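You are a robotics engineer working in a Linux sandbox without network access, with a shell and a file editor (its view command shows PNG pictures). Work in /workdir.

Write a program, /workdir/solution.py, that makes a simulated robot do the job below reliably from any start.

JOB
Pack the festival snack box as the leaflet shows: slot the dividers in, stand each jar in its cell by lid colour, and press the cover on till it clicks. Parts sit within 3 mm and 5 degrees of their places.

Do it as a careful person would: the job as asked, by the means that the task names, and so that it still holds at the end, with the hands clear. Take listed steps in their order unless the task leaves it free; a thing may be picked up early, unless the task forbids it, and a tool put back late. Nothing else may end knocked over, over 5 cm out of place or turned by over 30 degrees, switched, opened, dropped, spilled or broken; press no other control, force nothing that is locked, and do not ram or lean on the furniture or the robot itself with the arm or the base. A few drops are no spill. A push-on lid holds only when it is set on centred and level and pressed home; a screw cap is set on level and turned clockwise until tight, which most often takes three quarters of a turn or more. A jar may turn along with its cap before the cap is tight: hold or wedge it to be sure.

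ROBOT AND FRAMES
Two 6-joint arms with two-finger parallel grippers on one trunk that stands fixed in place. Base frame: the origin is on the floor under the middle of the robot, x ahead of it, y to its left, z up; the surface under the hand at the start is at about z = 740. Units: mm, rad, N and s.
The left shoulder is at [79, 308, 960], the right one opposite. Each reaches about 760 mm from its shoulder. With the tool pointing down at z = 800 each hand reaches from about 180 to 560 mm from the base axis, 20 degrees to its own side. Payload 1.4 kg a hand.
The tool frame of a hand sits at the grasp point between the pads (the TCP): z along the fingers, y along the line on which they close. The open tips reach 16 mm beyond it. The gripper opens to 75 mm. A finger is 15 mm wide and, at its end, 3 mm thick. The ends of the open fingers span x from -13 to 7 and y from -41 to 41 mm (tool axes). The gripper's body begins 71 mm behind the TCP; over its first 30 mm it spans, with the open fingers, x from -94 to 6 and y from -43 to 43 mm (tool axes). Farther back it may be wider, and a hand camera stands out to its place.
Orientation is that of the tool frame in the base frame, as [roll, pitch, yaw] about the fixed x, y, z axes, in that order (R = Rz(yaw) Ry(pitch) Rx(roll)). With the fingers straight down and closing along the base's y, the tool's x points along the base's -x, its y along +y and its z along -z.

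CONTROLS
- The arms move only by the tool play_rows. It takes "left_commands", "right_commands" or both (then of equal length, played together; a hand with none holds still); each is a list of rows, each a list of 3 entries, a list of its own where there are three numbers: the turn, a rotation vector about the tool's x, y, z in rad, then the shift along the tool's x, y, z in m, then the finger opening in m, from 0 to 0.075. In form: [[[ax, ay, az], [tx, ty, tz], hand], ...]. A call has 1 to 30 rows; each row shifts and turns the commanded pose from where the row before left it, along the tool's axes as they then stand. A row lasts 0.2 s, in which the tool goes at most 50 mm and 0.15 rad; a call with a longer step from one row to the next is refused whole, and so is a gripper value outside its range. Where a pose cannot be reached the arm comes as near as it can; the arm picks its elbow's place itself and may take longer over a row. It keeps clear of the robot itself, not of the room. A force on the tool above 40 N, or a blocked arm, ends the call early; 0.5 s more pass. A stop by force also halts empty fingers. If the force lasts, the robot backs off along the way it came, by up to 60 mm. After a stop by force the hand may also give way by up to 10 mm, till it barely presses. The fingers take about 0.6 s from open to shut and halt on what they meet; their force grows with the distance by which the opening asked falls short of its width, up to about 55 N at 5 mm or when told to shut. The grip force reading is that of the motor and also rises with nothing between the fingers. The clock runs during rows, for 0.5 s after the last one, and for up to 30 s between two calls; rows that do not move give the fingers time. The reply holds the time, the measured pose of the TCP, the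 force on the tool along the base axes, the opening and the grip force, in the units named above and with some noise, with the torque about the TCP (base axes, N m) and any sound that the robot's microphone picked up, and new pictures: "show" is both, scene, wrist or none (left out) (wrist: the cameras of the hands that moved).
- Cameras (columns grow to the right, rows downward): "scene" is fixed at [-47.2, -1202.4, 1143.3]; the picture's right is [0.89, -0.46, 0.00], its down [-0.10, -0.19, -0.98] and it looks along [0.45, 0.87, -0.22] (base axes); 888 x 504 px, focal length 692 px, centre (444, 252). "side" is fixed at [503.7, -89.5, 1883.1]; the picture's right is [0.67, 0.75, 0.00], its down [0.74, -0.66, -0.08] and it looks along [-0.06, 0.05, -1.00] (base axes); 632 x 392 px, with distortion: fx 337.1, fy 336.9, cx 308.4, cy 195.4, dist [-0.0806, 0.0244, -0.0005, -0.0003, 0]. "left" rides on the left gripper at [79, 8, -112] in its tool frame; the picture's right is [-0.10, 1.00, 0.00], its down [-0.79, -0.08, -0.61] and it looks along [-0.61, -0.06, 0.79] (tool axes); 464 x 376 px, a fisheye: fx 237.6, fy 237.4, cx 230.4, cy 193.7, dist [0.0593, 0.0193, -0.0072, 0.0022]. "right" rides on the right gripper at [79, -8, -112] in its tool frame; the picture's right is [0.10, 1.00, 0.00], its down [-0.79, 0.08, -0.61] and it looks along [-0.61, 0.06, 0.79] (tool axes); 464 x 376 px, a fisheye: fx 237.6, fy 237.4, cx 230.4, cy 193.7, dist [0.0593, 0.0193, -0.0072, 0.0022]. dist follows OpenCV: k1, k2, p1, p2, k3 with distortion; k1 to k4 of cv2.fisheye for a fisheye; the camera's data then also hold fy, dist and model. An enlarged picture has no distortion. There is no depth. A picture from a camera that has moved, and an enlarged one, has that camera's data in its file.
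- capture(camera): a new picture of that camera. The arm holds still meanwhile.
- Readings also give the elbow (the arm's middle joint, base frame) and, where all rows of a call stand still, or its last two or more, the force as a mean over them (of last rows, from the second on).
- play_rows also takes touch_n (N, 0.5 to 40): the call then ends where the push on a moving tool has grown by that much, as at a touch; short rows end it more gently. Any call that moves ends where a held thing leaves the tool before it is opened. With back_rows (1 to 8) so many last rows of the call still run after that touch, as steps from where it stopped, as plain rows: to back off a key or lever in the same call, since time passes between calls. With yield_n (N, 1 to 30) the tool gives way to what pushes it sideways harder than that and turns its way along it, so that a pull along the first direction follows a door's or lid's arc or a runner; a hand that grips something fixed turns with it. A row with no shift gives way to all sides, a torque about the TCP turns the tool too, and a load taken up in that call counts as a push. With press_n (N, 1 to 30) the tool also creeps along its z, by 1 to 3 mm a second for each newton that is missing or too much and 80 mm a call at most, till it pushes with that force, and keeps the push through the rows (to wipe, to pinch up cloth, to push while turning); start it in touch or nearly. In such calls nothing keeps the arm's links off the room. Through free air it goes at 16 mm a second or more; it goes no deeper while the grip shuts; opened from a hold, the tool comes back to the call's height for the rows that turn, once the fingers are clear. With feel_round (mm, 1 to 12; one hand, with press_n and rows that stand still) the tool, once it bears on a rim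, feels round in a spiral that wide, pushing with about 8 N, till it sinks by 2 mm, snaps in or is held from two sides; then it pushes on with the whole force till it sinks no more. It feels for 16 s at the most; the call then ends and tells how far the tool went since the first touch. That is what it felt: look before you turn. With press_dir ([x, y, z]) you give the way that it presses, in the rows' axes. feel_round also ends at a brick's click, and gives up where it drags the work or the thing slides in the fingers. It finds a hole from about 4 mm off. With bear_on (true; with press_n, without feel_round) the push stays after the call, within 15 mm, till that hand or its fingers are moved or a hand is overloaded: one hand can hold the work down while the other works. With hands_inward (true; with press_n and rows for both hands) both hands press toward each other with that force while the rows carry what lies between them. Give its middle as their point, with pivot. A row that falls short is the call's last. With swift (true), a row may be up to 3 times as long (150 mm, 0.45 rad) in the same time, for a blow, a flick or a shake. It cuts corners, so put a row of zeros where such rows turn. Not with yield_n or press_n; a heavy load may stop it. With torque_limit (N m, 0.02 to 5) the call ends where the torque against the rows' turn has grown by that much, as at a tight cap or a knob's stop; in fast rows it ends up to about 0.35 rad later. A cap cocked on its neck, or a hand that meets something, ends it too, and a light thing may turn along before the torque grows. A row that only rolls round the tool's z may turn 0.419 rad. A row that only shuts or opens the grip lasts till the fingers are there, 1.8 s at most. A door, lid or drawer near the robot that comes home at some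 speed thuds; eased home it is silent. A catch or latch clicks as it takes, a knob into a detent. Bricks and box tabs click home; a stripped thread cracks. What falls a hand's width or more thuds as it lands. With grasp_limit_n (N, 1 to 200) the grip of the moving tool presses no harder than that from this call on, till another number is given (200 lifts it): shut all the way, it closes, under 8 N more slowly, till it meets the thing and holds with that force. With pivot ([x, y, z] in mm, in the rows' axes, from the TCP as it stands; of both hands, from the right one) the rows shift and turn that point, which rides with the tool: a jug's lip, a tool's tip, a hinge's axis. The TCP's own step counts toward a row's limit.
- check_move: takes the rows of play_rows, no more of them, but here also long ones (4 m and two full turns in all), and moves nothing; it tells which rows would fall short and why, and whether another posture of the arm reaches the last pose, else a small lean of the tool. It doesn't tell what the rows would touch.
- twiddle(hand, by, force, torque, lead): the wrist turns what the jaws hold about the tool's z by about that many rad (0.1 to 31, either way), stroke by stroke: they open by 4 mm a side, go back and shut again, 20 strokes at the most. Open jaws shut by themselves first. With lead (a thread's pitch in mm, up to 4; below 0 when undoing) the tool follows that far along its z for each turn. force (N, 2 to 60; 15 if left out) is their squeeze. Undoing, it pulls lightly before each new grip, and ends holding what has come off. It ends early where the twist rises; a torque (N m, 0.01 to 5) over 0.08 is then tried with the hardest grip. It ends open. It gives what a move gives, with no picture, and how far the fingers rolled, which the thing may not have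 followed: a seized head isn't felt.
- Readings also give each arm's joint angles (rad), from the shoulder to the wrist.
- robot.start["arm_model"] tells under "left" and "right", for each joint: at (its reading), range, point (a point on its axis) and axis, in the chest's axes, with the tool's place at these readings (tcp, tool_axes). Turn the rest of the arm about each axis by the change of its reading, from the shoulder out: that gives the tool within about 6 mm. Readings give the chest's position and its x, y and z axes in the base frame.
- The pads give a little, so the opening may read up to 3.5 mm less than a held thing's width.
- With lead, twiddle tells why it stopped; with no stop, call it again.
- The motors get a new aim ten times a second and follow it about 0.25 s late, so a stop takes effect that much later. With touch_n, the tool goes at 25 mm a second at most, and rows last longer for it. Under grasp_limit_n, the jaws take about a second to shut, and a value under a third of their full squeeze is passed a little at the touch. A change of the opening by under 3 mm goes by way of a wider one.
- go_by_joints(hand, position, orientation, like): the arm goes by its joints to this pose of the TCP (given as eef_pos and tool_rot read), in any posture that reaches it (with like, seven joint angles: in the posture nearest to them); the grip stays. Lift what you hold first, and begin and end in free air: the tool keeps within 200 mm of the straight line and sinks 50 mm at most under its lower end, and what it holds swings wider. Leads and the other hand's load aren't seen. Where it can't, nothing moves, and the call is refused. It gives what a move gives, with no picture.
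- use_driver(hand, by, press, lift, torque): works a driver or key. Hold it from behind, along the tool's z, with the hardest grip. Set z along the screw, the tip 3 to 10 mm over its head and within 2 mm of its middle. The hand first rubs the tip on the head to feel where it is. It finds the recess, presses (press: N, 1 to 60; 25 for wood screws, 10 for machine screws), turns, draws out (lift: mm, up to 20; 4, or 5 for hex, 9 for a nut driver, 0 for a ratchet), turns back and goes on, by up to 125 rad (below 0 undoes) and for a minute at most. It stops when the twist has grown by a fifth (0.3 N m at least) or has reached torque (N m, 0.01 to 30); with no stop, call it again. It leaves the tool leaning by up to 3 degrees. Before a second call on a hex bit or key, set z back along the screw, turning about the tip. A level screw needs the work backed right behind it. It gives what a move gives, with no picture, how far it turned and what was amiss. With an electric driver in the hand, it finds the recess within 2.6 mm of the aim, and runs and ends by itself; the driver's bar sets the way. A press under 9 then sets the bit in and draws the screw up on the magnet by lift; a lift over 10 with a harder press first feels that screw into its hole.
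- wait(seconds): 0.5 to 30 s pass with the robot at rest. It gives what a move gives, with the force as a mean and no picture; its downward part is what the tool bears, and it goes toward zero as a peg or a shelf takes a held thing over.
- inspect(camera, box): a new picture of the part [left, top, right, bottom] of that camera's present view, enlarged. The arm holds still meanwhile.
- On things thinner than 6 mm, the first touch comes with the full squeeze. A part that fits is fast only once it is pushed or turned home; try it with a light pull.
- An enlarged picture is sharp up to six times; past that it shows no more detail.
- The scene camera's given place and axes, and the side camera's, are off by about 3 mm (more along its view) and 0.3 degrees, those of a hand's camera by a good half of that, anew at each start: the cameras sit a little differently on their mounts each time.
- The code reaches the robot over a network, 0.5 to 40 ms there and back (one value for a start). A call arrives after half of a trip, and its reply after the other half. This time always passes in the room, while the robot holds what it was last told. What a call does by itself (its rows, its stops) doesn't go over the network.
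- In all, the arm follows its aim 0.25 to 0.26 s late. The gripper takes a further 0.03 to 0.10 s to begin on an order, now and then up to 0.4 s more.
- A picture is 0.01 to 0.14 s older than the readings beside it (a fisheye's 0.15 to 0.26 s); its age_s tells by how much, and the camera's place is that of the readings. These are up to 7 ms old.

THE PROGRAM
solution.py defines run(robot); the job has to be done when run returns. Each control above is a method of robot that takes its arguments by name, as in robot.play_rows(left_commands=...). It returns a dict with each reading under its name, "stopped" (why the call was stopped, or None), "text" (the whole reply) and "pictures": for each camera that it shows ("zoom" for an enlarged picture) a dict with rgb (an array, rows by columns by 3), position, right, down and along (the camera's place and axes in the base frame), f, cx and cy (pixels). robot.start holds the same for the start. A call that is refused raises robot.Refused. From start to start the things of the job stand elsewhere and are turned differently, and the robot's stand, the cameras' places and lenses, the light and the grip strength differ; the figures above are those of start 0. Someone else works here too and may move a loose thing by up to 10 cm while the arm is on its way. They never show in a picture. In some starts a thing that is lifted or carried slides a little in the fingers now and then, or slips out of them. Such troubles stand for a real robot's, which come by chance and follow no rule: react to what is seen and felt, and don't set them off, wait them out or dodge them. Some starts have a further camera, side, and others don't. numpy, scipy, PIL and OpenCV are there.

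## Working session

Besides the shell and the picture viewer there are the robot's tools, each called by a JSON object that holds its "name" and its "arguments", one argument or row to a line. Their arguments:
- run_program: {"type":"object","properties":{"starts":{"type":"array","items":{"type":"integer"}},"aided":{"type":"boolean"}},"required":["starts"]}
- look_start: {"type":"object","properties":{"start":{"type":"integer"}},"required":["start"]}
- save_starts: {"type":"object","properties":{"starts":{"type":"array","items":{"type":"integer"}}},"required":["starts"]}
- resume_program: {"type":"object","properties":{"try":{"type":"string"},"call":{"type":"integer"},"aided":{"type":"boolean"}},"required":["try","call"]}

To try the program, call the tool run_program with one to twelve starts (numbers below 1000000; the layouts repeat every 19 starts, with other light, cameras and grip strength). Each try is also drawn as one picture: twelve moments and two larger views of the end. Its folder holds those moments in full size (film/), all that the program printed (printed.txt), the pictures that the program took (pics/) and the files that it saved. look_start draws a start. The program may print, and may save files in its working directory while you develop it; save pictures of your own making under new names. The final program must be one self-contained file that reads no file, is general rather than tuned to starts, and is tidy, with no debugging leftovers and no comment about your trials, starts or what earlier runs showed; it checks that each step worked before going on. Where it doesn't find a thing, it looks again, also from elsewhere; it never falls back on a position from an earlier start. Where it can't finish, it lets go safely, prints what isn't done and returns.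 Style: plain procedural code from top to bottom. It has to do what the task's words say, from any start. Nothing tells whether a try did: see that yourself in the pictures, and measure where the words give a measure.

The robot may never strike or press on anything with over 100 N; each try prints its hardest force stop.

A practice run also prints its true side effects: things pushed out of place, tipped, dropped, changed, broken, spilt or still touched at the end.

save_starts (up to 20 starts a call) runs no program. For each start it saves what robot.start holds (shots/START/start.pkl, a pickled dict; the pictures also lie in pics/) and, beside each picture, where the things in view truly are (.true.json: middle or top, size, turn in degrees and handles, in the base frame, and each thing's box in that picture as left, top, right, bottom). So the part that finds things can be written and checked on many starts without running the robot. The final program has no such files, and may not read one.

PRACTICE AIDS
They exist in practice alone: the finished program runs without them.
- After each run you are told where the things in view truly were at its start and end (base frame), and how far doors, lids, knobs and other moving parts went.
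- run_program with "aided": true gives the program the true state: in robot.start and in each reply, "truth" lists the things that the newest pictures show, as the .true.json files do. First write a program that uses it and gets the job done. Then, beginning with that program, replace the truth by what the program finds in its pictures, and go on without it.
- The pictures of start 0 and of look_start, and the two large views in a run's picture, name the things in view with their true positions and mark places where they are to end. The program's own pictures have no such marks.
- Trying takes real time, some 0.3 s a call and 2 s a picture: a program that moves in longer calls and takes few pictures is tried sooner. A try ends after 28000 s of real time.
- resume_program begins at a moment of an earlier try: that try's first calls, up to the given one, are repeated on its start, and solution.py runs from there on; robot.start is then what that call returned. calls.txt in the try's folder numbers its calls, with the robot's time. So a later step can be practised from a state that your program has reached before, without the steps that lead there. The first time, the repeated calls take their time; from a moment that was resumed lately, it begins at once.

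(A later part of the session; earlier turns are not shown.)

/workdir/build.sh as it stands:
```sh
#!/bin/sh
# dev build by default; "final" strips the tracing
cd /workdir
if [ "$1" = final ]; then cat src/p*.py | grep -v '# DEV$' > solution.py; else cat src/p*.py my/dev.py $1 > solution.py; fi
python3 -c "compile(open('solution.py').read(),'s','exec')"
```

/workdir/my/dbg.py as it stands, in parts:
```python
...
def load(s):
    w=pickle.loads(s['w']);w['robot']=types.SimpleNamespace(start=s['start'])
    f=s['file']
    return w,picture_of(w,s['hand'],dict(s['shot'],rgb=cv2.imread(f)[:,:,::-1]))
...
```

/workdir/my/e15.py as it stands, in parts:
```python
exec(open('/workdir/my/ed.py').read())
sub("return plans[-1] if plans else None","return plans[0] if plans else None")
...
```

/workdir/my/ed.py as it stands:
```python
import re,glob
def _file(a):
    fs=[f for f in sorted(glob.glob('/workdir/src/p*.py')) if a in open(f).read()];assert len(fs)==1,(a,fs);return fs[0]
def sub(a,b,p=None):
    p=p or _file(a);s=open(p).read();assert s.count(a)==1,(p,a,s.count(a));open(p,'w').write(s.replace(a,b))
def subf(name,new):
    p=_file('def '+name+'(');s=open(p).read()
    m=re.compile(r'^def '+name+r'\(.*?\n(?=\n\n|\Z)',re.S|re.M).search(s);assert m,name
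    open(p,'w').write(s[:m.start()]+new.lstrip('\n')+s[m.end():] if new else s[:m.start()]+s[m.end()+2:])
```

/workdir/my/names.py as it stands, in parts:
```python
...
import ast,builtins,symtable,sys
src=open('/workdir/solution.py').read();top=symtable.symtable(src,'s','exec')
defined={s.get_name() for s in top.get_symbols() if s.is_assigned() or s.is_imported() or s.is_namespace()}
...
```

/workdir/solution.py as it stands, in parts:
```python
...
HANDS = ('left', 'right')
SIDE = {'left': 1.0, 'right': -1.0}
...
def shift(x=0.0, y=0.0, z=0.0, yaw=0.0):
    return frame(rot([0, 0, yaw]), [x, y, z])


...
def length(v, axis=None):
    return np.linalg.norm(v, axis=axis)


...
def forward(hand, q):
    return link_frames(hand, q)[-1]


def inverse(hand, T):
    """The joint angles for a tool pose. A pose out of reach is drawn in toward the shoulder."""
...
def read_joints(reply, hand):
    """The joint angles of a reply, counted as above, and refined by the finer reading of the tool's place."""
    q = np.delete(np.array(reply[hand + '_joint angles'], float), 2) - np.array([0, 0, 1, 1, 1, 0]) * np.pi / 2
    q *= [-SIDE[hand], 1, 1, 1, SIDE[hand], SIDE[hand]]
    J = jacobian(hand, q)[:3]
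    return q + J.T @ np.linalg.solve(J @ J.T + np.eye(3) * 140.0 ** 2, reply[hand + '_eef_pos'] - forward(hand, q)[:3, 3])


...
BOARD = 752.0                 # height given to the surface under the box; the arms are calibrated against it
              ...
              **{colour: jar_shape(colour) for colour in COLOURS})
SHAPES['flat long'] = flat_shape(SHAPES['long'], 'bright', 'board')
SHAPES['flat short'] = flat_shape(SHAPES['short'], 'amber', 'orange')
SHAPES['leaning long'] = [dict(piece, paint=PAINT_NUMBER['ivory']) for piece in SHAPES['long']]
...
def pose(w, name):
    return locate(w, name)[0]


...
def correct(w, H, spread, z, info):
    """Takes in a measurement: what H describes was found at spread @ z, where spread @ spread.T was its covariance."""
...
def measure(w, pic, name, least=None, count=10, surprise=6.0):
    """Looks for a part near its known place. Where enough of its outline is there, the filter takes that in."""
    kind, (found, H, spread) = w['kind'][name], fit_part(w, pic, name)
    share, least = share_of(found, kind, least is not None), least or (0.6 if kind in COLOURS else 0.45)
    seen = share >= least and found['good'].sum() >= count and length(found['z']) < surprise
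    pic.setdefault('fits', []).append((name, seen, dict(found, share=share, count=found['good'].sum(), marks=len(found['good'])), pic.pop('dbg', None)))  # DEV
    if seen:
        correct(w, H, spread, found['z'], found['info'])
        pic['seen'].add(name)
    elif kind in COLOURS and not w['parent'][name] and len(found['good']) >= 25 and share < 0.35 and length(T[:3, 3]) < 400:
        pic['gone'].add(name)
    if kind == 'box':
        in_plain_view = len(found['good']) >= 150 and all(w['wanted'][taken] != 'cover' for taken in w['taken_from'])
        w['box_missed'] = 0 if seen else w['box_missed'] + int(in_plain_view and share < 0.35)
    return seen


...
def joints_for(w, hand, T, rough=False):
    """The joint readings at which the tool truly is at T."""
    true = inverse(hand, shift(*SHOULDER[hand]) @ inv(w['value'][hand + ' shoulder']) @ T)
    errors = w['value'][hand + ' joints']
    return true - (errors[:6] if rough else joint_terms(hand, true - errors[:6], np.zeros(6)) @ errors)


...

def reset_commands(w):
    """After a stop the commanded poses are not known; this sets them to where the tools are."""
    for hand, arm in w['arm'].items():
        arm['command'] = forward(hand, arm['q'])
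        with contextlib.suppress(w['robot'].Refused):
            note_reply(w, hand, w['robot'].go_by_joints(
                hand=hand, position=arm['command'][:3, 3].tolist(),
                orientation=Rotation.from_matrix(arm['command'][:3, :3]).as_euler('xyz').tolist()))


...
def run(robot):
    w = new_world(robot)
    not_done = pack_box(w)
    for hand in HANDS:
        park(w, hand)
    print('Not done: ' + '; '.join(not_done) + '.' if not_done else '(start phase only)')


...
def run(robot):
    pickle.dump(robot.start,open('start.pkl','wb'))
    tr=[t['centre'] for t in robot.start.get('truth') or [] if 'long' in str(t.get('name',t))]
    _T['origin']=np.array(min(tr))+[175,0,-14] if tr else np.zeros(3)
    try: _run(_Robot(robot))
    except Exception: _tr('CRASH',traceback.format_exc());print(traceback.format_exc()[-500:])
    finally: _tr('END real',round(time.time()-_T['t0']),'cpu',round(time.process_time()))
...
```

{"name": "run_program", "arguments": {
  "starts": [190,64,159,163,132,191],
  "aided": true
}}

```text
start 190: the program ran to its end; ended at 115 s after 37 calls; force stops 0; side effects: none; picture: runs/045_start190/film.png
truly, at the start (base frame, mm): long divider middle [392.0, 0.0, 766.0], turned -90.0 degrees; long divider middle [430.0, 0.0, 766.0], turned -90.0 degrees; short divider middle [382.0, 280.0, 766.0], turned -90.0 degrees; short divider middle [417.0, 280.0, 766.0], turned -90.0 degrees; short divider middle [452.0, 280.0, 766.0], turned -90.0 degrees; boondi jar middle [512.0, -325.0, 778.0], turned -90.0 degrees; laddu jar middle [680.0, -200.0, 778.0], turned 146.0 degrees; murukku jar middle [422.0, -250.0, 778.0], turned -90.0 degrees; chegodi jar middle [602.0, -325.0, 778.0], turned -90.0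 degrees; murukku jar middle [512.0, -175.0, 778.0], turned -90.0 degrees; chegodi jar middle [447.0, -407.0, 778.0], turned 117.0 degrees; chegodi jar middle [670.0, -281.0, 778.0], turned -43.0 degrees; murukku jar middle [539.0, -391.0, 778.0], turned 131.0 degrees; chegodi jar middle [422.0, -175.0, 778.0], turned -90.0 degrees; murukku jar middle [697.0, -365.0, 778.0], turned 57.0 degrees; laddu jar middle [422.0, -325.0, 778.0], turned -90.0 degrees
truly, at the end (base frame, mm): long divider middle [392.0, 0.0, 766.0], turned -90.0 degrees; long divider middle [430.0, 0.0, 766.0], turned -90.0 degrees; short divider middle [382.0, 280.0, 766.0], turned -90.0 degrees; short divider middle [417.0, 280.0, 766.0], turned -90.0 degrees; short divider middle [452.0, 280.0, 766.0], turned -90.0 degrees; boondi jar middle [512.0, -325.0, 778.0], turned -90.0 degrees; laddu jar middle [680.0, -200.0, 778.0], turned 146.0 degrees; murukku jar middle [422.0, -250.0, 778.0], turned -90.0 degrees; chegodi jar middle [602.0, -325.0, 778.0], turned -90.0 degrees; murukku jar middle [512.0, -175.0, 778.0], turned -90.0 degrees; chegodi jar middle [447.0, -407.0, 778.0], turned 117.0 degrees; chegodi jar middle [670.0, -281.0, 778.0], turned -43.0 degrees; murukku jar middle [539.0, -391.0, 778.0], turned 131.0 degrees; chegodi jar middle [422.0, -175.0, 778.0], turned -90.0 degrees; murukku jar middle [697.0, -365.0, 778.0], turned 57.0 degrees; laddu jar middle [422.0, -325.0, 778.0], turned -90.0 degrees
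box [563.8   8.9 752. ][0.  0.  0.6] resets 1 bygrgrrgrgyb calls 26 32
831, in g
    r=f(*a,**k)
  File "solution.py", line 1036, in discover
    if measure(w, pic, names[0], share, count):
       ~~~~~~~^^^^^^^^^^^^^^^^^^^^^^^^^^^^^^^^
  File "solution.py", line 611, in measure
    elif kind in COLOURS and not w['parent'][name] and len(found['good']) >= 25 and share < 0.35 and length(T[:3, 3]) < 400:
                                                                                                            ^
NameError: name 'T' is not defined. Did you mean: '_T'?

start 64: the program ran to its end; ended at 138 s after 43 calls; force stops 0; side effects: none; picture: runs/045_start64/film.png
truly, at the start (base frame, mm): long divider middle [342.0, 200.0, 766.0], turned -90.0 degrees; long divider middle [380.0, 200.0, 766.0], turned -90.0 degrees; short divider middle [332.0, 480.0, 766.0], turned -90.0 degrees; short divider middle [367.0, 480.0, 766.0], turned -90.0 degrees; short divider middle [402.0, 480.0, 766.0], turned -90.0 degrees; boondi jar middle [462.0, -125.0, 778.0], turned -90.0 degrees; laddu jar middle [552.0, 25.0, 778.0], turned -90.0 degrees; murukku jar middle [372.0, -50.0, 778.0], turned -90.0 degrees; chegodi jar middle [636.0, -132.0, 778.0], turned -28.0 degrees; murukku jar middle [466.0, 42.0, 778.0], turned 10.0 degrees; chegodi jar middle [356.0, -225.0, 778.0], turned 26.0 degrees; chegodi jar middle [578.0, -43.0, 778.0], turned 152.0 degrees; murukku jar middle [444.0, -223.0, 778.0], turned -124.0 degrees; chegodi jar middle [367.0, 12.0, 778.0], turned -9.0 degrees; murukku jar middle [561.0, -152.0, 778.0], turned -100.0 degrees; laddu jar middle [381.0, -136.0, 778.0], turned 88.0 degrees
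truly, at the end (base frame, mm): long divider middle [342.0, 200.0, 766.0], turned -90.0 degrees; long divider middle [380.0, 200.0, 766.0], turned -90.0 degrees; short divider middle [332.0, 480.0, 766.0], turned -90.0 degrees; short divider middle [367.0, 480.0, 766.0], turned -90.0 degrees; short divider middle [402.0, 480.0, 766.0], turned -90.0 degrees; boondi jar middle [462.0, -125.0, 778.0], turned -90.0 degrees; laddu jar middle [552.0, 25.0, 778.0], turned -90.0 degrees; murukku jar middle [372.0, -50.0, 778.0], turned -90.0 degrees; chegodi jar middle [636.0, -132.0, 778.0], turned -28.0 degrees; murukku jar middle [466.0, 42.0, 778.0], turned 10.0 degrees; chegodi jar middle [356.0, -225.0, 778.0], turned 26.0 degrees; chegodi jar middle [578.0, -43.0, 778.0], turned 152.0 degrees; murukku jar middle [444.0, -223.0, 778.0], turned -124.0 degrees; chegodi jar middle [367.0, 12.0, 778.0], turned -9.0 degrees; murukku jar middle [561.0, -152.0, 778.0], turned -100.0 degrees; laddu jar middle [381.0, -136.0, 778.0], turned 88.0 degrees
box [519.5 198.2 752. ][0.  0.  0.6] resets 2 bygrgrrgrgyb calls 23 29
831, in g
    r=f(*a,**k)
  File "solution.py", line 1036, in discover
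    if measure(w, pic, names[0], share, count):
       ~~~~~~~^^^^^^^^^^^^^^^^^^^^^^^^^^^^^^^^
  File "solution.py", line 611, in measure
    elif kind in COLOURS and not w['parent'][name] and len(found['good']) >= 25 and share < 0.35 and length(T[:3, 3]) < 400:
                                                                                                            ^
NameError: name 'T' is not defined. Did you mean: '_T'?

start 159: the program ran to its end; ended at 105 s after 36 calls; force stops 0; side effects: none; picture: runs/045_start159/film.png
truly, at the start (base frame, mm): long divider middle [342.0, 200.0, 766.0], turned -90.0 degrees; long divider middle [380.0, 200.0, 766.0], turned -90.0 degrees; short divider middle [332.0, 480.0, 766.0], turned -90.0 degrees; short divider middle [367.0, 480.0, 766.0], turned -90.0 degrees; short divider middle [402.0, 480.0, 766.0], turned -90.0 degrees; boondi jar middle [462.0, -125.0, 778.0], turned -90.0 degrees; laddu jar middle [552.0, 25.0, 778.0], turned -90.0 degrees; murukku jar middle [372.0, -50.0, 778.0], turned -90.0 degrees; chegodi jar middle [636.0, -132.0, 778.0], turned -28.0 degrees; murukku jar middle [466.0, 42.0, 778.0], turned 10.0 degrees; chegodi jar middle [356.0, -225.0, 778.0], turned 26.0 degrees; chegodi jar middle [578.0, -43.0, 778.0], turned 152.0 degrees; murukku jar middle [444.0, -223.0, 778.0], turned -124.0 degrees; chegodi jar middle [367.0, 12.0, 778.0], turned -9.0 degrees; murukku jar middle [561.0, -152.0, 778.0], turned -100.0 degrees; laddu jar middle [381.0, -136.0, 778.0], turned 88.0 degrees
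truly, at the end (base frame, mm): long divider middle [342.0, 200.0, 766.0], turned -90.0 degrees; long divider middle [380.0, 200.0, 766.0], turned -90.0 degrees; short divider middle [332.0, 480.0, 766.0], turned -90.0 degrees; short divider middle [367.0, 480.0, 766.0], turned -90.0 degrees; short divider middle [402.0, 480.0, 766.0], turned -90.0 degrees; boondi jar middle [462.0, -125.0, 778.0], turned -90.0 degrees; laddu jar middle [552.0, 25.0, 778.0], turned -90.0 degrees; murukku jar middle [372.0, -50.0, 778.0], turned -90.0 degrees; chegodi jar middle [636.0, -132.0, 778.0], turned -28.0 degrees; murukku jar middle [466.0, 42.0, 778.0], turned 10.0 degrees; chegodi jar middle [356.0, -225.0, 778.0], turned 26.0 degrees; chegodi jar middle [578.0, -43.0, 778.0], turned 152.0 degrees; murukku jar middle [444.0, -223.0, 778.0], turned -124.0 degrees; chegodi jar middle [367.0, 12.0, 778.0], turned -9.0 degrees; murukku jar middle [561.0, -152.0, 778.0], turned -100.0 degrees; laddu jar middle [381.0, -136.0, 778.0], turned 88.0 degrees
box [516.5 194.1 752. ][0.  0.  0.6] resets 2 bygrgrrgrgyb calls 25 31
831, in g
    r=f(*a,**k)
  File "solution.py", line 1036, in discover
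    if measure(w, pic, names[0], share, count):
       ~~~~~~~^^^^^^^^^^^^^^^^^^^^^^^^^^^^^^^^
  File "solution.py", line 611, in measure
    elif kind in COLOURS and not w['parent'][name] and len(found['good']) >= 25 and share < 0.35 and length(T[:3, 3]) < 400:
                                                                                                            ^
NameError: name 'T' is not defined. Did you mean: '_T'?

start 163: the program ran to its end; ended at 103 s after 33 calls; force stops 0; side effects: none; picture: runs/045_start163/film.png
truly, at the start (base frame, mm): long divider middle [342.0, 50.0, 766.0], turned -90.0 degrees; long divider middle [380.0, 50.0, 766.0], turned -90.0 degrees; short divider middle [332.0, 330.0, 766.0], turned -90.0 degrees; short divider middle [367.0, 330.0, 766.0], turned -90.0 degrees; short divider middle [402.0, 330.0, 766.0], turned -90.0 degrees; boondi jar middle [462.0, -275.0, 778.0], turned -90.0 degrees; laddu jar middle [540.0, -115.0, 778.0], turned 117.0 degrees; murukku jar middle [372.0, -200.0, 778.0], turned -90.0 degrees; chegodi jar middle [623.0, -253.0, 778.0], turned 36.0 degrees; murukku jar middle [462.0, -125.0, 778.0], turned -90.0 degrees; chegodi jar middle [372.0, -350.0, 778.0], turned -90.0 degrees; chegodi jar middle [650.0, -162.0, 778.0], turned 39.0 degrees; murukku jar middle [452.0, -366.0, 778.0], turned 57.0 degrees; chegodi jar middle [372.0, -125.0, 778.0], turned -90.0 degrees; murukku jar middle [618.0, -376.0, 778.0], turned 13.0 degrees; laddu jar middle [380.0, -266.0, 778.0], turned -2.0 degrees
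truly, at the end (base frame, mm): long divider middle [342.0, 50.0, 766.0], turned -90.0 degrees; long divider middle [380.0, 50.0, 766.0], turned -90.0 degrees; short divider middle [332.0, 330.0, 766.0], turned -90.0 degrees; short divider middle [367.0, 330.0, 766.0], turned -90.0 degrees; short divider middle [402.0, 330.0, 766.0], turned -90.0 degrees; boondi jar middle [462.0, -275.0, 778.0], turned -90.0 degrees; laddu jar middle [540.0, -115.0, 778.0], turned 117.0 degrees; murukku jar middle [372.0, -200.0, 778.0], turned -90.0 degrees; chegodi jar middle [623.0, -253.0, 778.0], turned 36.0 degrees; murukku jar middle [462.0, -125.0, 778.0], turned -90.0 degrees; chegodi jar middle [372.0, -350.0, 778.0], turned -90.0 degrees; chegodi jar middle [650.0, -162.0, 778.0], turned 39.0 degrees; murukku jar middle [452.0, -366.0, 778.0], turned 57.0 degrees; chegodi jar middle [372.0, -125.0, 778.0], turned -90.0 degrees; murukku jar middle [618.0, -376.0, 778.0], turned 13.0 degrees; laddu jar middle [380.0, -266.0, 778.0], turned -2.0 degrees
box [521.1  48.2 752. ][0.  0.  0.1] resets 1 bygrgrrgrgyb calls 25 30
831, in g
    r=f(*a,**k)
  File "solution.py", line 1036, in discover
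    if measure(w, pic, names[0], share, count):
       ~~~~~~~^^^^^^^^^^^^^^^^^^^^^^^^^^^^^^^^
  File "solution.py", line 611, in measure
    elif kind in COLOURS and not w['parent'][name] and len(found['good']) >= 25 and share < 0.35 and length(T[:3, 3]) < 400:
                                                                                                            ^
NameError: name 'T' is not defined. Did you mean: '_T'?

start 132: the program ran to its end; ended at 116 s after 37 calls; force stops 0; side effects: none; picture: runs/045_start132/film.png
truly, at the start (base frame, mm): long divider middle [342.0, 150.0, 766.0], turned -90.0 degrees; long divider middle [380.0, 150.0, 766.0], turned -90.0 degrees; short divider middle [332.0, 430.0, 766.0], turned -90.0 degrees; short divider middle [367.0, 430.0, 766.0], turned -90.0 degrees; short divider middle [402.0, 430.0, 766.0], turned -90.0 degrees; boondi jar middle [454.0, -168.0, 778.0], turned -14.0 degrees; laddu jar middle [546.0, -66.0, 778.0], turned -172.0 degrees; murukku jar middle [372.0, -100.0, 778.0], turned -90.0 degrees; chegodi jar middle [582.0, -177.0, 778.0], turned 167.0 degrees; murukku jar middle [462.0, -25.0, 778.0], turned -90.0 degrees; chegodi jar middle [385.0, -239.0, 778.0], turned -6.0 degrees; chegodi jar middle [636.0, -89.0, 778.0], turned -139.0 degrees; murukku jar middle [462.0, -250.0, 778.0], turned -90.0 degrees; chegodi jar middle [372.0, -25.0, 778.0], turned -90.0 degrees; murukku jar middle [528.0, -286.0, 778.0], turned -31.0 degrees; laddu jar middle [371.0, -164.0, 778.0], turned 10.0 degrees
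truly, at the end (base frame, mm): long divider middle [342.0, 150.0, 766.0], turned -90.0 degrees; long divider middle [380.0, 150.0, 766.0], turned -90.0 degrees; short divider middle [332.0, 430.0, 766.0], turned -90.0 degrees; short divider middle [367.0, 430.0, 766.0], turned -90.0 degrees; short divider middle [402.0, 430.0, 766.0], turned -90.0 degrees; boondi jar middle [454.0, -168.0, 778.0], turned -14.0 degrees; laddu jar middle [546.0, -66.0, 778.0], turned -172.0 degrees; murukku jar middle [372.0, -100.0, 778.0], turned -90.0 degrees; chegodi jar middle [582.0, -177.0, 778.0], turned 167.0 degrees; murukku jar middle [462.0, -25.0, 778.0], turned -90.0 degrees; chegodi jar middle [385.0, -239.0, 778.0], turned -6.0 degrees; chegodi jar middle [636.0, -89.0, 778.0], turned -139.0 degrees; murukku jar middle [462.0, -250.0, 778.0], turned -90.0 degrees; chegodi jar middle [372.0, -25.0, 778.0], turned -90.0 degrees; murukku jar middle [528.0, -286.0, 778.0], turned -31.0 degrees; laddu jar middle [371.0, -164.0, 778.0], turned 10.0 degrees
box [524.9 144.9 752. ][ 0.   0.  -0.8] resets 1 bygrgrrgrgyb calls 23 33
831, in g
    r=f(*a,**k)
  File "solution.py", line 1036, in discover
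    if measure(w, pic, names[0], share, count):
       ~~~~~~~^^^^^^^^^^^^^^^^^^^^^^^^^^^^^^^^
  File "solution.py", line 611, in measure
    elif kind in COLOURS and not w['parent'][name] and len(found['good']) >= 25 and share < 0.35 and length(T[:3, 3]) < 400:
                                                                                                            ^
NameError: name 'T' is not defined. Did you mean: '_T'?

start 191: the program ran to its end; ended at 109 s after 35 calls; force stops 0; side effects: none; picture: runs/045_start191/film.png
truly, at the start (base frame, mm): long divider middle [392.0, 150.0, 766.0], turned -90.0 degrees; long divider middle [430.0, 150.0, 766.0], turned -90.0 degrees; short divider middle [382.0, 430.0, 766.0], turned -90.0 degrees; short divider middle [417.0, 430.0, 766.0], turned -90.0 degrees; short divider middle [452.0, 430.0, 766.0], turned -90.0 degrees; boondi jar middle [512.0, -175.0, 778.0], turned -90.0 degrees; laddu jar middle [602.0, -25.0, 778.0], turned -90.0 degrees; murukku jar middle [422.0, -100.0, 778.0], turned -90.0 degrees; chegodi jar middle [667.0, -116.0, 778.0], turned -1.0 degrees; murukku jar middle [483.0, -8.0, 778.0], turned -12.0 degrees; chegodi jar middle [410.0, -267.0, 778.0], turned 103.0 degrees; chegodi jar middle [664.0, -42.0, 778.0], turned 86.0 degrees; murukku jar middle [512.0, -250.0, 778.0], turned -90.0 degrees; chegodi jar middle [422.0, -25.0, 778.0], turned -90.0 degrees; murukku jar middle [612.0, -201.0, 778.0], turned 34.0 degrees; laddu jar middle [441.0, -174.0, 778.0], turned 163.0 degrees
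truly, at the end (base frame, mm): long divider middle [392.0, 150.0, 766.0], turned -90.0 degrees; long divider middle [430.0, 150.0, 766.0], turned -90.0 degrees; short divider middle [382.0, 430.0, 766.0], turned -90.0 degrees; short divider middle [417.0, 430.0, 766.0], turned -90.0 degrees; short divider middle [452.0, 430.0, 766.0], turned -90.0 degrees; boondi jar middle [512.0, -175.0, 778.0], turned -90.0 degrees; laddu jar middle [602.0, -25.0, 778.0], turned -90.0 degrees; murukku jar middle [422.0, -100.0, 778.0], turned -90.0 degrees; chegodi jar middle [667.0, -116.0, 778.0], turned -1.0 degrees; murukku jar middle [483.0, -8.0, 778.0], turned -12.0 degrees; chegodi jar middle [410.0, -267.0, 778.0], turned 103.0 degrees; chegodi jar middle [664.0, -42.0, 778.0], turned 86.0 degrees; murukku jar middle [512.0, -250.0, 778.0], turned -90.0 degrees; chegodi jar middle [422.0, -25.0, 778.0], turned -90.0 degrees; murukku jar middle [612.0, -201.0, 778.0], turned 34.0 degrees; laddu jar middle [441.0, -174.0, 778.0], turned 163.0 degrees
box [568.9 148.1 752. ][0. 0. 0.] resets 1 bygrgrrgrgyb calls 24 30
831, in g
    r=f(*a,**k)
  File "solution.py", line 1036, in discover
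    if measure(w, pic, names[0], share, count):
       ~~~~~~~^^^^^^^^^^^^^^^^^^^^^^^^^^^^^^^^
  File "solution.py", line 611, in measure
    elif kind in COLOURS and not w['parent'][name] and len(found['good']) >= 25 and share < 0.35 and length(T[:3, 3]) < 400:
                                                                                                            ^
NameError: name 'T' is not defined. Did you mean: '_T'?
```

```bash
cd /workdir && cat > /tmp/e.py <<'EOF'
exec(open('/workdir/my/ed.py').read())
sub('''    if seen:
        correct(w, H, spread, found['z'], found['info'])''','''    is_near = length((pose(w, name) - pose(w, pic['camera']))[:3, 3]) < 400
    if seen:
        correct(w, H, spread, found['z'], found['info'])''')
sub("share < 0.35 and length(T[:3, 3]) < 400:","share < 0.35 and is_near:")
EOF
python /tmp/e.py; ./build.sh final
cat > my/undef.py <<'EOF'
import dis,builtins,types
src=open('/workdir/solution.py').read();code=compile(src,'s','exec');G={};exec(code,G);used=set()
def walk(c):
    for i in dis.get_instructions(c):
        if i.opname in('LOAD_GLOBAL','LOAD_NAME'):
            used.add(i.argval)
            if i.argval not in G and not hasattr(builtins,i.argval): print('UNDEFINED',c.co_name,i.argval)
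    for k in c.co_consts:
        if isinstance(k,types.CodeType): walk(k)
walk(code);print('unused',[n for n in G if n not in used and not n.startswith('__')])
EOF
python my/undef.py
cat > my/monkey.py <<'EOF'
# control-flow test: an obedient fake robot, sightings/slips/stops at random. Looks only for exceptions and unrun lines.
import sys,pickle,time,json,glob,traceback
seed0=int(sys.argv[1]);code=compile(open('/workdir/solution.py').read(),'sol','exec');hit=set()
m=sys.monitoring;m.use_tool_id(1,'c')
def line(c,n):
    if c.co_filename=='sol': hit.add(n)
    return m.DISABLE
m.register_callback(1,m.events.LINE,line);m.set_events(1,m.events.LINE)
exec(code);cv2.setNumThreads(1)
start=pickle.load(open('/workdir/runs/044_start190/start.pkl','rb'));rgb=cv2.imread('/workdir/runs/043_start190/pics/018_zoom.png')[:,:,::-1]
class Out(BaseException): pass
class R:
    class Refused(Exception): pass
    def __init__(s): s.start=start;s.T={h:forward(h,read_joints(start,h)) for h in HANDS};s.width=dict.fromkeys(HANDS,75);s.n=0;s.t0=time.time()
    def reply(s,**r):
        s.n+=1
        if time.time()-s.t0>150: raise Out
        for h in HANDS:
            q=inverse(h,s.T[h]);r.update({h+'_joint angles':np.insert(q*[-SIDE[h],1,1,1,SIDE[h],SIDE[h]]+np.array([0,0,1,1,1,0])*np.pi/2,2,0),h+'_eef_pos':forward(h,q)[:3,3],h+'_force':[0,0,0],h+'_width':s.width[h]})
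        return r
    def play_rows(s,**k):
        for h in HANDS:
            if h+'_commands' in k:
                a=W['arm'][h];json.dumps(k);g=k[h+'_commands'][-1][2]*1000
                if 'press_n' not in k and h in GOAL: s.T[h]=forward(h,GOAL.pop(h)+rng.normal(size=6)*(.02 if rng.random()<P else 0))
                s.width[h]=g if g>0 else 0 if rng.random()<P/4 or s.width[h]==0 else a['grip']['width']
        return s.reply(stopped='x' if rng.random()<P/4 else None,text='',heard='snap' if 'press_n' in k and rng.random()<.3 else '')
    def go_by_joints(s,**k): json.dumps(k);return s.reply()
    def inspect(s,camera,box):
        json.dumps(box);C=s.T[camera]@W['arm'][camera]['lens']
        return s.reply(pictures=dict(zoom=dict(rgb=rgb,f=262,cx=232,cy=311,right=C[:3,0],down=C[:3,1],along=C[:3,2],position=C[:3,3])))
_nw,_follow,_settle,_fp=new_world,follow,settle,fit_part
def new_world(r):
    global W;W=_nw(r);return W
def follow(w,hand,path,wiggle=0.): GOAL[hand]=path[-1];return _follow(w,hand,path,wiggle)
def settle(w,hand,goal,*a): GOAL[hand]=joints_for(w,hand,goal);return _settle(w,hand,goal,*a)
def fit(views,shape,spread):
    marks=np.vstack([p['marks'][:,:3] for p in shape]*2)
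    return dict(z=np.zeros(6),info=np.eye(6),marks=marks,good=np.full(len(marks),rng.random()>P*(1 if W['wanted'] else 4)/3))
def candidates(pics,kind,height):
    if kind=='box': return [(1,shift(520,80,BOARD))] if rng.random()>P else []
    H=dict(long=[(345,80),(383,80)],short=[(335,360),(370,360),(405,360)],cover=[(534,370)],red=[(375,-95),(375,-245),(555,-170),(555,-320)],green=[(375,-170),(465,-95),(465,-320),(555,-245)],yellow=[(555,-95),(375,-320)],blue=[(465,-170),(465,-245)],knob=[(525,90)])
    H['flat long']=[(410,80)];H['flat short']=[(420,250)]
    return [(1,shift(x,y,BOARD+height,np.pi/2*('long' in kind or 'short' in kind))) for x,y in H[kind] if rng.random()>P]
def by_notches(pic,T): return T
def panel_outlines(w,pic): return [0]
def read_panel(pic,q): return None if rng.random()<3*P else [dict(b='blue',y='yellow',g='green',r='red')[c] for c in 'bygrgrrgrgyb']
t0=time.time()
for seed in range(seed0,seed0+99):
    if time.time()-t0>380: break
    rng=np.random.default_rng(seed);P=[.02,.1,.05,.3,.95,.2][seed%6];GOAL={};r=R();print(seed,P,end=' ')
    try: run(r)
    except Out: print('time')
    except Exception: print(traceback.format_exc()[-900:])
    print('   calls',r.n,'packed',len(W['packed']),'holds',[a['holds'] for a in W['arm'].values()],flush=True)
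pickle.dump(hit,open(f'/tmp/hit{seed0}.pkl','wb'))
EOF
(OMP_NUM_THREADS=1 OPENBLAS_NUM_THREADS=1 python my/monkey.py 0 > /tmp/m0.txt 2>&1 & OMP_NUM_THREADS=1 OPENBLAS_NUM_THREADS=1 python my/monkey.py 99 > /tmp/m1.txt 2>&1; wait); cut -c1-170 /tmp/m0.txt /tmp/m1.txt
```

```text
unused ['run']
0 0.02 The box is packed and its cover has clicked.
   calls 460 packed 18 holds [None, None]
1 0.1 The box is packed and its cover has clicked.
   calls 521 packed 18 holds [None, None]
2 0.05 The box is packed and its cover has clicked.
   calls 487 packed 18 holds [None, None]
3 0.3 Not done: everything, as the box was not found.
   calls 191 packed 0 holds [None, None]
4 0.95 Not done: everything, as the box was not found.
   calls 177 packed 0 holds [None, None]
5 0.2 time
   calls 294 packed 1 holds [None, None]
99 0.3 time
   calls 1009 packed 16 holds [None, None]
100 0.95 Not done: everything, as the box was not found.
   calls 172 packed 0 holds [None, None]
101 0.2 time
   calls 445 packed 3 holds ['short 4', None]
102 0.02 The box is packed and its cover has clicked.
   calls 456 packed 18 holds [None, None]
103 0.1 The box is packed and its cover has clicked.
   calls 430 packed 18 holds [None, None]
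```

```bash
cd /workdir; cat > my/unrun.py <<'EOF'
import pickle,glob,types
hit=set().union(*(pickle.load(open(f,'rb')) for f in glob.glob('/tmp/hit*.pkl')))
src=open('/workdir/solution.py').read();L=src.splitlines();al=set()
def walk(c):
    al.update(n for _,_,n in c.co_lines() if n)
    for k in c.co_consts:
        if isinstance(k,types.CodeType): walk(k)
walk(compile(src,'s','exec'))
for n in sorted(al-hit): print(n,L[n-1][:110])
EOF
python my/unrun.py
```

```text
320     return np.all((uv > margin) & (uv < np.array(pic['rgb'].shape[1::-1]) - 1 - margin), -1)
329     return -np.diff(np.log(rgb + 8.0))
333     odd = np.maximum(np.maximum(LOWEST[paint] - tints, tints - HIGHEST[paint]), 0).sum(-1)
334     return np.exp(-(odd / 0.15) ** 2)
339     rays = np.c_[(uv - pic['centre']) / pic['f'], np.ones(len(uv))]
340     unit = rays / length(rays, 1)[:, None]
341     depth, paint, owner = np.full(len(uv), 1e6), np.zeros(len(uv), int), np.full(len(uv), -1)
342     for number, (T, piece) in enumerate((T, piece) for T, shape in scene for piece in shape):
343         middle = apply(T, piece['middle'])
344         near = np.flatnonzero((unit @ middle) ** 2 > middle @ middle - piece['radius'] ** 2)
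345         if len(near):
346             normals = piece['planes'][:, :3] @ T[:3, :3].T
347             slope = rays[near] @ normals.T + 1e-12
348             meet = (normals @ T[:3, 3] - piece['planes'][:, 3]) / slope
349             enter = np.where(slope < 0, meet, -1e9).max(1)
350             hit = (enter > 0) & (enter < np.where(slope > 0, meet, 1e9).min(1)) & (enter < depth[near])
351             depth[near[hit]], paint[near[hit]], owner[near[hit]] = enter[hit], piece['paint'], number
352     return paint, owner
357     marks = np.vstack([np.c_[piece['marks'], np.full(len(piece['marks']), i)] for i, piece in enumerate(shape)
358     view = marks[:, :3] - inv(T)[:3, 3]
359     P = apply(T, marks[:, :3])
360     uv = project(pic, P)
361     keep = (np.sum(view * marks[:, 6:9], 1) * np.sum(view * marks[:, 9:12], 1) < 0) & (P[:, 2] > 20) & in_pict
362     marks, view, uv = marks[keep], view[keep], uv[keep]
363     across = np.cross(view, marks[:, 3:6])
364     across *= np.sign(np.sum(across * (marks[:, 6:9] + marks[:, 9:12]), 1))[:, None]
365     normal = (across @ T[:3, :3].T)[:, :2]
366     normal /= length(normal, 1)[:, None] + 1e-9
367     seen = cast(pic, [(T, shape)] + others, np.vstack([uv + k * normal for k in (-1.6, -0.2, 0.5, 2.5)]))
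368     paint, owner = (a.reshape(4, len(uv)) for a in seen)
369     keep = ((owner[1] == marks[:, 12]) & (paint[0] == paint[1]) & (paint[1] != paint[2]) & (paint[2] == paint[
370             & (paint[2] != PAINT_NUMBER['hand']))
371     return marks[keep, :3], uv[keep], normal[keep], paint[1, keep], paint[2, keep]
376     steps = np.arange(-reach - 3, reach + 4)
377     line = uv[:, None] + steps[:, None] * normal[:, None]
378     along = normal[:, None, ::-1] * [1, -1]
379     rgb = np.mean([sample(pic['rgb'], line + k * along) for k in (-1.5, -0.5, 0.5, 1.5)], 0)
380     inside, outside = (rgb[:, 1:-5] + rgb[:, 2:-4]) / 2, (rgb[:, 4:-2] + rgb[:, 5:-1]) / 2
381     way = (USUAL[inner] - USUAL[outer]) * [1, 0.6]
382     step = np.sum((tint(inside) - tint(outside)) * (way / (length(way, 1)[:, None] + 1e-9))[:, None], 2)
383     brighter = np.log((inside.sum(2) + 24) / (outside.sum(2) + 24))
384     alike, lit = length(way, 1)[:, None] < 0.1, np.isin(inner, LIT)[:, None]
385     step = np.where(lit, np.maximum(step * ~alike, brighter), np.where(alike, np.abs(brighter), step))
386     step = np.where((np.isin(inner, LIDS) & (outer != PAINT_NUMBER['board']))[:, None], np.maximum(step, 0.15 
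387     score = (np.tanh(np.maximum(step - 0.04, 0) / 0.2) * likeness(tint(inside), inner[:, None])
388              * (0.6 + 0.4 * likeness(tint(outside), outer[:, None])))
389     slope = correlate1d(length(rgb[:, 2:] - rgb[:, :-2], 2), [0.2, 0.6, 0.2], axis=1)
390     before, here, after = slope[:, 1:-3], slope[:, 2:-2], slope[:, 3:-1]
391     peak = (here >= before) & (here > after)
392     return score * peak, steps[3:-3] + peak * 0.5 * (before - after) / np.minimum(before - 2 * here + after, -
397     rng = np.random.default_rng(0)
398     score, J = score[::len(J) // 250 + 1], J[::len(J) // 250 + 1]
399     cloud = rng.normal(size=(1500, len(z))) * 1.3 * scale
400     for blur in np.geomspace(max(0.35 * np.median(length(J, 1)) * scale, 1.2), 1.0, 6):
401         width = int(2 * blur) + 1
402         padded = np.pad(score, ((0, 0), (width + 1, width + 1)))
403         soft = np.max([np.roll(padded, k, 1) * np.exp(-0.5 * (k / blur) ** 2) for k in range(-width, width + 1
404         at = np.clip(np.rint(cloud @ J.T).astype(int) + soft.shape[1] // 2, 0, soft.shape[1] - 1)
405         merit = soft[np.arange(len(J)), at].mean(1) - 0.004 * np.sum((z + cloud) ** 2, 1)
406         best = cloud[np.argsort(-merit)[:60]]
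407         pick = rng.integers(60, size=(3, 900))
408         cloud = np.vstack([best, best[pick[0] // 3] + 0.5 * (best[pick[1]] - best[pick[2]])])
409     return best[0]
418     unit = np.eye(spread.shape[1])
419     z = np.zeros(len(unit))
420     for scale in (1.0, 0.3, 0, 0):
421         outlines = [(pic, T, *outline(pic, T @ twist(spread @ z), shape, others)) for pic, T, others in views]
422         marks = np.vstack([traced[2] for traced in outlines])
423         if len(marks) < 8:
424             return dict(z=z, info=0 * unit, marks=marks, good=np.zeros(len(marks), bool))
425         nudges = [twist(spread @ (z + 0.01 * e)) for e in unit]
426         J = np.hstack([[np.sum((project(pic, apply(T @ nudge, X)) - uv) * normal, 1) / 0.01 for nudge in nudge
427                        for pic, T, X, uv, normal, _, _ in outlines]).T
428         sway = np.percentile(length(J, 1), 70) * scale
429         score, exact = np.hstack([edge_scores(pic, *traced, int(np.clip(3 * sway + 3, 6, 90)))
430                                   for pic, _, X, *traced in outlines if len(X)])
431         dz = best_match(score, J, z, scale) if sway > 0.8 else 0 * z
432         rows, noise = np.arange(len(J)), 0.5 ** 2 * max(1.0, len(J) / 25)
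433         for slack in (3.0, 2.0, 1.5, 1.2, 1.0):
434             miss = exact - (J @ dz)[:, None]
435             k = np.argmax(score * np.exp(-0.5 * (miss / (1.5 * slack)) ** 2), 1)
436             weight = score[rows, k] / (1 + (miss[rows, k] / slack) ** 2) ** 2
437             info = J.T @ (J * weight[:, None]) / noise
438             dz = np.linalg.solve(info + unit, J.T @ (weight * exact[rows, k]) / noise - z)
439         z = z + dz
440     good = (score[rows, k] > 0.2) & (np.abs(exact[rows, k] - J @ dz) < 1.5)
441     return dict(z=z, info=info, marks=marks, good=good)
876     return False
927     return False
950     rgb = cv2.GaussianBlur(pic['rgb'], (0, 0), 0.8)
951     tints = tint(rgb)
952     if kind == 'flat long':
953         uneven = cv2.morphologyEx(np.log(rgb.min(2) + 8), cv2.MORPH_GRADIENT, np.ones((5, 5)))
954         return (1 - np.tanh(np.maximum(uneven - 0.03, 0) / 0.1)) * likeness(tints, PAINT_NUMBER['bright'])
955     if kind in ('long', 'cover'):
956         level = np.log(rgb.min(2) + 8) if kind == 'long' else np.ascontiguousarray(tints[..., 1])
957         ridge = np.tanh(cv2.morphologyEx(level, cv2.MORPH_TOPHAT, np.ones((11, 11))) / 0.2)
958         return ridge * likeness(tints, PAINT_NUMBER['bright' if kind == 'long' else 'gold'])
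959     paint = PAINT_NUMBER[kind if kind in COLOURS else 'gold' if kind in ('box', 'knob') else 'orange']
960     return likeness(tints, paint) * np.clip(tints @ USUAL[paint] / (USUAL[paint] @ USUAL[paint]) / 0.6, 0, 1)
965     _, half_x, half_y, step = PATCH[kind]
966     size = int(np.hypot(half_x, half_y) / GRID) + 6
967     x, y = np.mgrid[-size:size + 1, -size:size + 1] * GRID
968     beyond = np.maximum(np.abs(x * np.cos(yaw) + y * np.sin(yaw)) - half_x, np.abs(y * np.cos(yaw) - x * np.si
969     if step == np.pi:
970         beyond = np.hypot(x, y) - half_x
971     if kind == 'cover':
972         beyond = np.abs(beyond) - 2.5
973     on, around = beyond < 0.5, (beyond > 4) & (beyond < 10)
974     return (on / on.sum() - 0.8 * around / around.sum()).astype(np.float32)
979     _, half_x, half_y, step = PATCH[kind]
980     ground = np.stack(np.meshgrid(GRID_X, GRID_Y, [BOARD + height], indexing='ij'), -1)[:, :, 0]
981     pixels = [(pic, project(pic, apply(inv(pic['eye']), ground))) for pic in pics]
982     chart = np.mean([sample(evidence(pic, kind).astype(np.float32), uv) * in_picture(pic, uv) for pic, uv in p
983     best, best_yaw = np.full(chart.shape, -1.0), np.zeros(chart.shape)
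984     for yaw in np.arange(-np.pi / 2, np.pi / 2, step):
985         match = cv2.filter2D(chart, -1, stencil(kind, yaw), borderType=cv2.BORDER_CONSTANT)
986         best_yaw[match > best] = yaw
987         best = np.maximum(best, match)
988     found = []
989     while best.max() > 0.2 / len(pics) and len(found) < 8:
990         at = np.unravel_index(best.argmax(), best.shape)
991         found.append((best[at], shift(*ground[at], best_yaw[at])))
992         near = np.abs(apply(inv(found[-1][1]), ground))
993         best[(near[..., 0] < 1.5 * half_x) & (near[..., 1] < half_y + 12)] = -1
994     return found
999     x, y = np.arange(-135, 136), np.arange(-7, 7.5, 0.5)
1000     strip = np.stack(np.meshgrid(x, y, [DIVIDER_HEIGHT]), -1)[:, :, 0]
1001     uv = project(pic, apply(inv(pic['eye']) @ T, strip))
1002     level = cv2.blur(np.log(sample(pic['rgb'], uv).min(2) + 8), (3, 3))
1003     depth = cv2.dilate(np.minimum(np.roll(level, 7, 1), np.roll(level, -7, 1)) - level, np.ones((7, 1)))
1004     weakest = np.min([np.roll(depth, k * int(PITCH), 1) for k in (-1, 0, 1)], 0) * (np.abs(x) < 25)
1005     row, column = np.unravel_index(cv2.blur(weakest, (1, 7)).argmax(), weakest.shape)
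1006     return T @ shift(x[column], y[row]) if weakest[row, column] > 0.08 and in_picture(pic, uv).all() else None
1057     knob, tilts = shift(z=PATCH['knob'][0]), np.linspace(-0.55, 0.55, 21)
1058     ends = apply(inv(knob), FEET['cover'][[0, 1, 3, 2, 0]])
1059     rim = np.vstack([np.linspace(a, b, 10, endpoint=False) for a, b in itertools.pairwise(ends)])
1060     turns = Rotation.from_euler('zxy', corners(np.arange(0, np.pi, 0.05), tilts, tilts)).as_matrix()
1061     charts = [np.sqrt(cv2.GaussianBlur(evidence(pic, 'cover').astype(np.float32), (0, 0), 4)) for pic in pics]
1062     found = []
1063     for _, spot in (spot for height in range(54, 125, 6) for spot in candidates(pics, 'knob', height)[:2]):
1064         points = rim @ turns.transpose(0, 2, 1) + spot[:3, 3]
1065         match = sum(sample(chart, project(pic, apply(inv(pic['eye']), points))).sum(1) for pic, chart in zip(p
1066         found.append((match.max(), frame(turns[match.argmax()], spot[:3, 3]) @ inv(knob)))
1067     return [(T, adjoint(knob) * [3, 3, 4, 0.04, 0.04, 0.03]) for _, T in sorted(found, key=lambda guess: -gues
1211     camera = inv(pose(w, 'box')) @ pic['eye']
1212     whiteness = cv2.GaussianBlur(pic['rgb'].min(2), (0, 0), 0.8)
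1213     for level in np.geomspace(45, 200, 12):
1214         mask = cv2.morphologyEx((whiteness < level).astype(np.uint8), cv2.MORPH_OPEN, np.ones((3, 3)))
1215         for contour in cv2.findContours(mask, cv2.RETR_LIST, cv2.CHAIN_APPROX_SIMPLE)[0]:
1216             hull = cv2.convexHull(contour)
1217             quad = cv2.approxPolyDP(hull, 0.025 * cv2.arcLength(hull, True), True)[:, 0].astype(np.float32)
1218             if len(quad) == 4 and cv2.contourArea(contour) > max(1200, 0.85 * cv2.contourArea(hull)):
1219                 rays = np.c_[(quad - pic['centre']) / pic['f'], np.ones(4)] @ camera[:3, :3].T
1220                 if np.all(rays[:, 0] > 0.05):
1221                     left, up = (rays[:, 1:] / rays[:, :1]).T
1222                     by_height = np.argsort(-up)
1223                     yield quad[sorted(by_height[:2], key=lambda i: -left[i]) + sorted(by_height[2:], key=lambd
1228     frame_corners = np.float32([(1, 1), (1, -1), (-1, -1), (-1, 1)]) * np.float32(BOX[:2])
1229     warp = cv2.getPerspectiveTransform(frame_corners, quad)
1230     crossings = corners((PITCH / 2, -PITCH / 2), (PITCH, 0, -PITCH), (0,))[:, :2]
1231     patch = corners((-1, 0, 1), (-1, 0, 1), (0,))[:, :2]
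1232     spots = np.vstack([CELLS[:, None] + 8 * patch, crossings[:, None] + 4 * patch, 1.15 * frame_corners[:, Non
1233     tints = tint(sample(cv2.GaussianBlur(pic['rgb'], (0, 0), 0.8), cv2.perspectiveTransform(spots, warp)))
1234     hues = USUAL[[PAINT_NUMBER[colour] for colour in COLOURS]]
1235     votes = np.argmax((tints[:-4] - np.median(tints[-4:], (0, 1))) @ hues.T / length(hues, 1), 2)
1236     lids, between = votes[:len(CELLS)], votes[len(CELLS):]
1237     if np.all(lids == lids[:, :1]) and np.mean(between == COLOURS.index('yellow')) > 0.9 and len(set(lids[:, 0
1238         return [COLOURS[vote] for vote in lids[:, 0]]
1239     return None
1334     box = pose(w, 'box')
1335     things = obstacles(w, name) + [BLOCK['box']['planes'] @ inv(box)]
1336     points = apply(box, corners(range(-200, 100, 20), range(-400, 400, 20), (0,)))
1337     spots = []
1338     for point in sorted(points, key=lambda point: max(length(point - SHOULDER[hand]) for hand in HANDS)):
1339         if (in_area(w, point, -JAR[0]) and clearance(point[None], things) > 2 * JAR[0]
1340                 and all(length(point - spot) > 70 for spot in spots)):
1341             spots.append(point)
1342     return [shift(*spot) for spot in spots[:12]]
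1366     elif w['kind'][name] in COLOURS:
1367         spots = free_spots(w, name)
1368         yield spots
1369         yield spots + [T @ shift(z=JAR[0], yaw=turn) @ rolled(np.pi / 2) @ shift(z=-JAR[1] / 2)
1370                        for T in spots[::2] for turn in np.arange(4) * np.pi / 2]
1424     return plans[0] if plans else None
1513     return False
1581         return False
1627     return False
1648         set_down(w, hand, source, 1.0)
1685             return
1697             for name in names:
1698                 forget(w, name)
1699             return
1704     for _ in range(6):
1705         names = loose(w, 'cover')
1706         if not names or not is_fallen_cover(w, names[0]):
1707             return bool(names)
1708         if plan := plan_transfer(w, names, w['taken_from'][names[0]]):
1709             with contextlib.suppress(Slipped):
1710                 transfer(w, dict(plan, put=dict(plan['put'], last=False)))
1712             forget(w, names[0])
1713     return False
1728             return False
1745             del w['packed'][name]
1752             return
1776         return ['everything, as the leaflet could not be read']
```

```bash
cd /workdir && ./build.sh final && python my/undef.py && grep -c DEV solution.py; cp solution.py my/solution_run046.py; md5sum solution.py; awk 'length>135' solution.py | wc -l
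```

```text
unused ['run']
0
646d6e811bf2149e2e8912d41b0b28d7  solution.py
1
```

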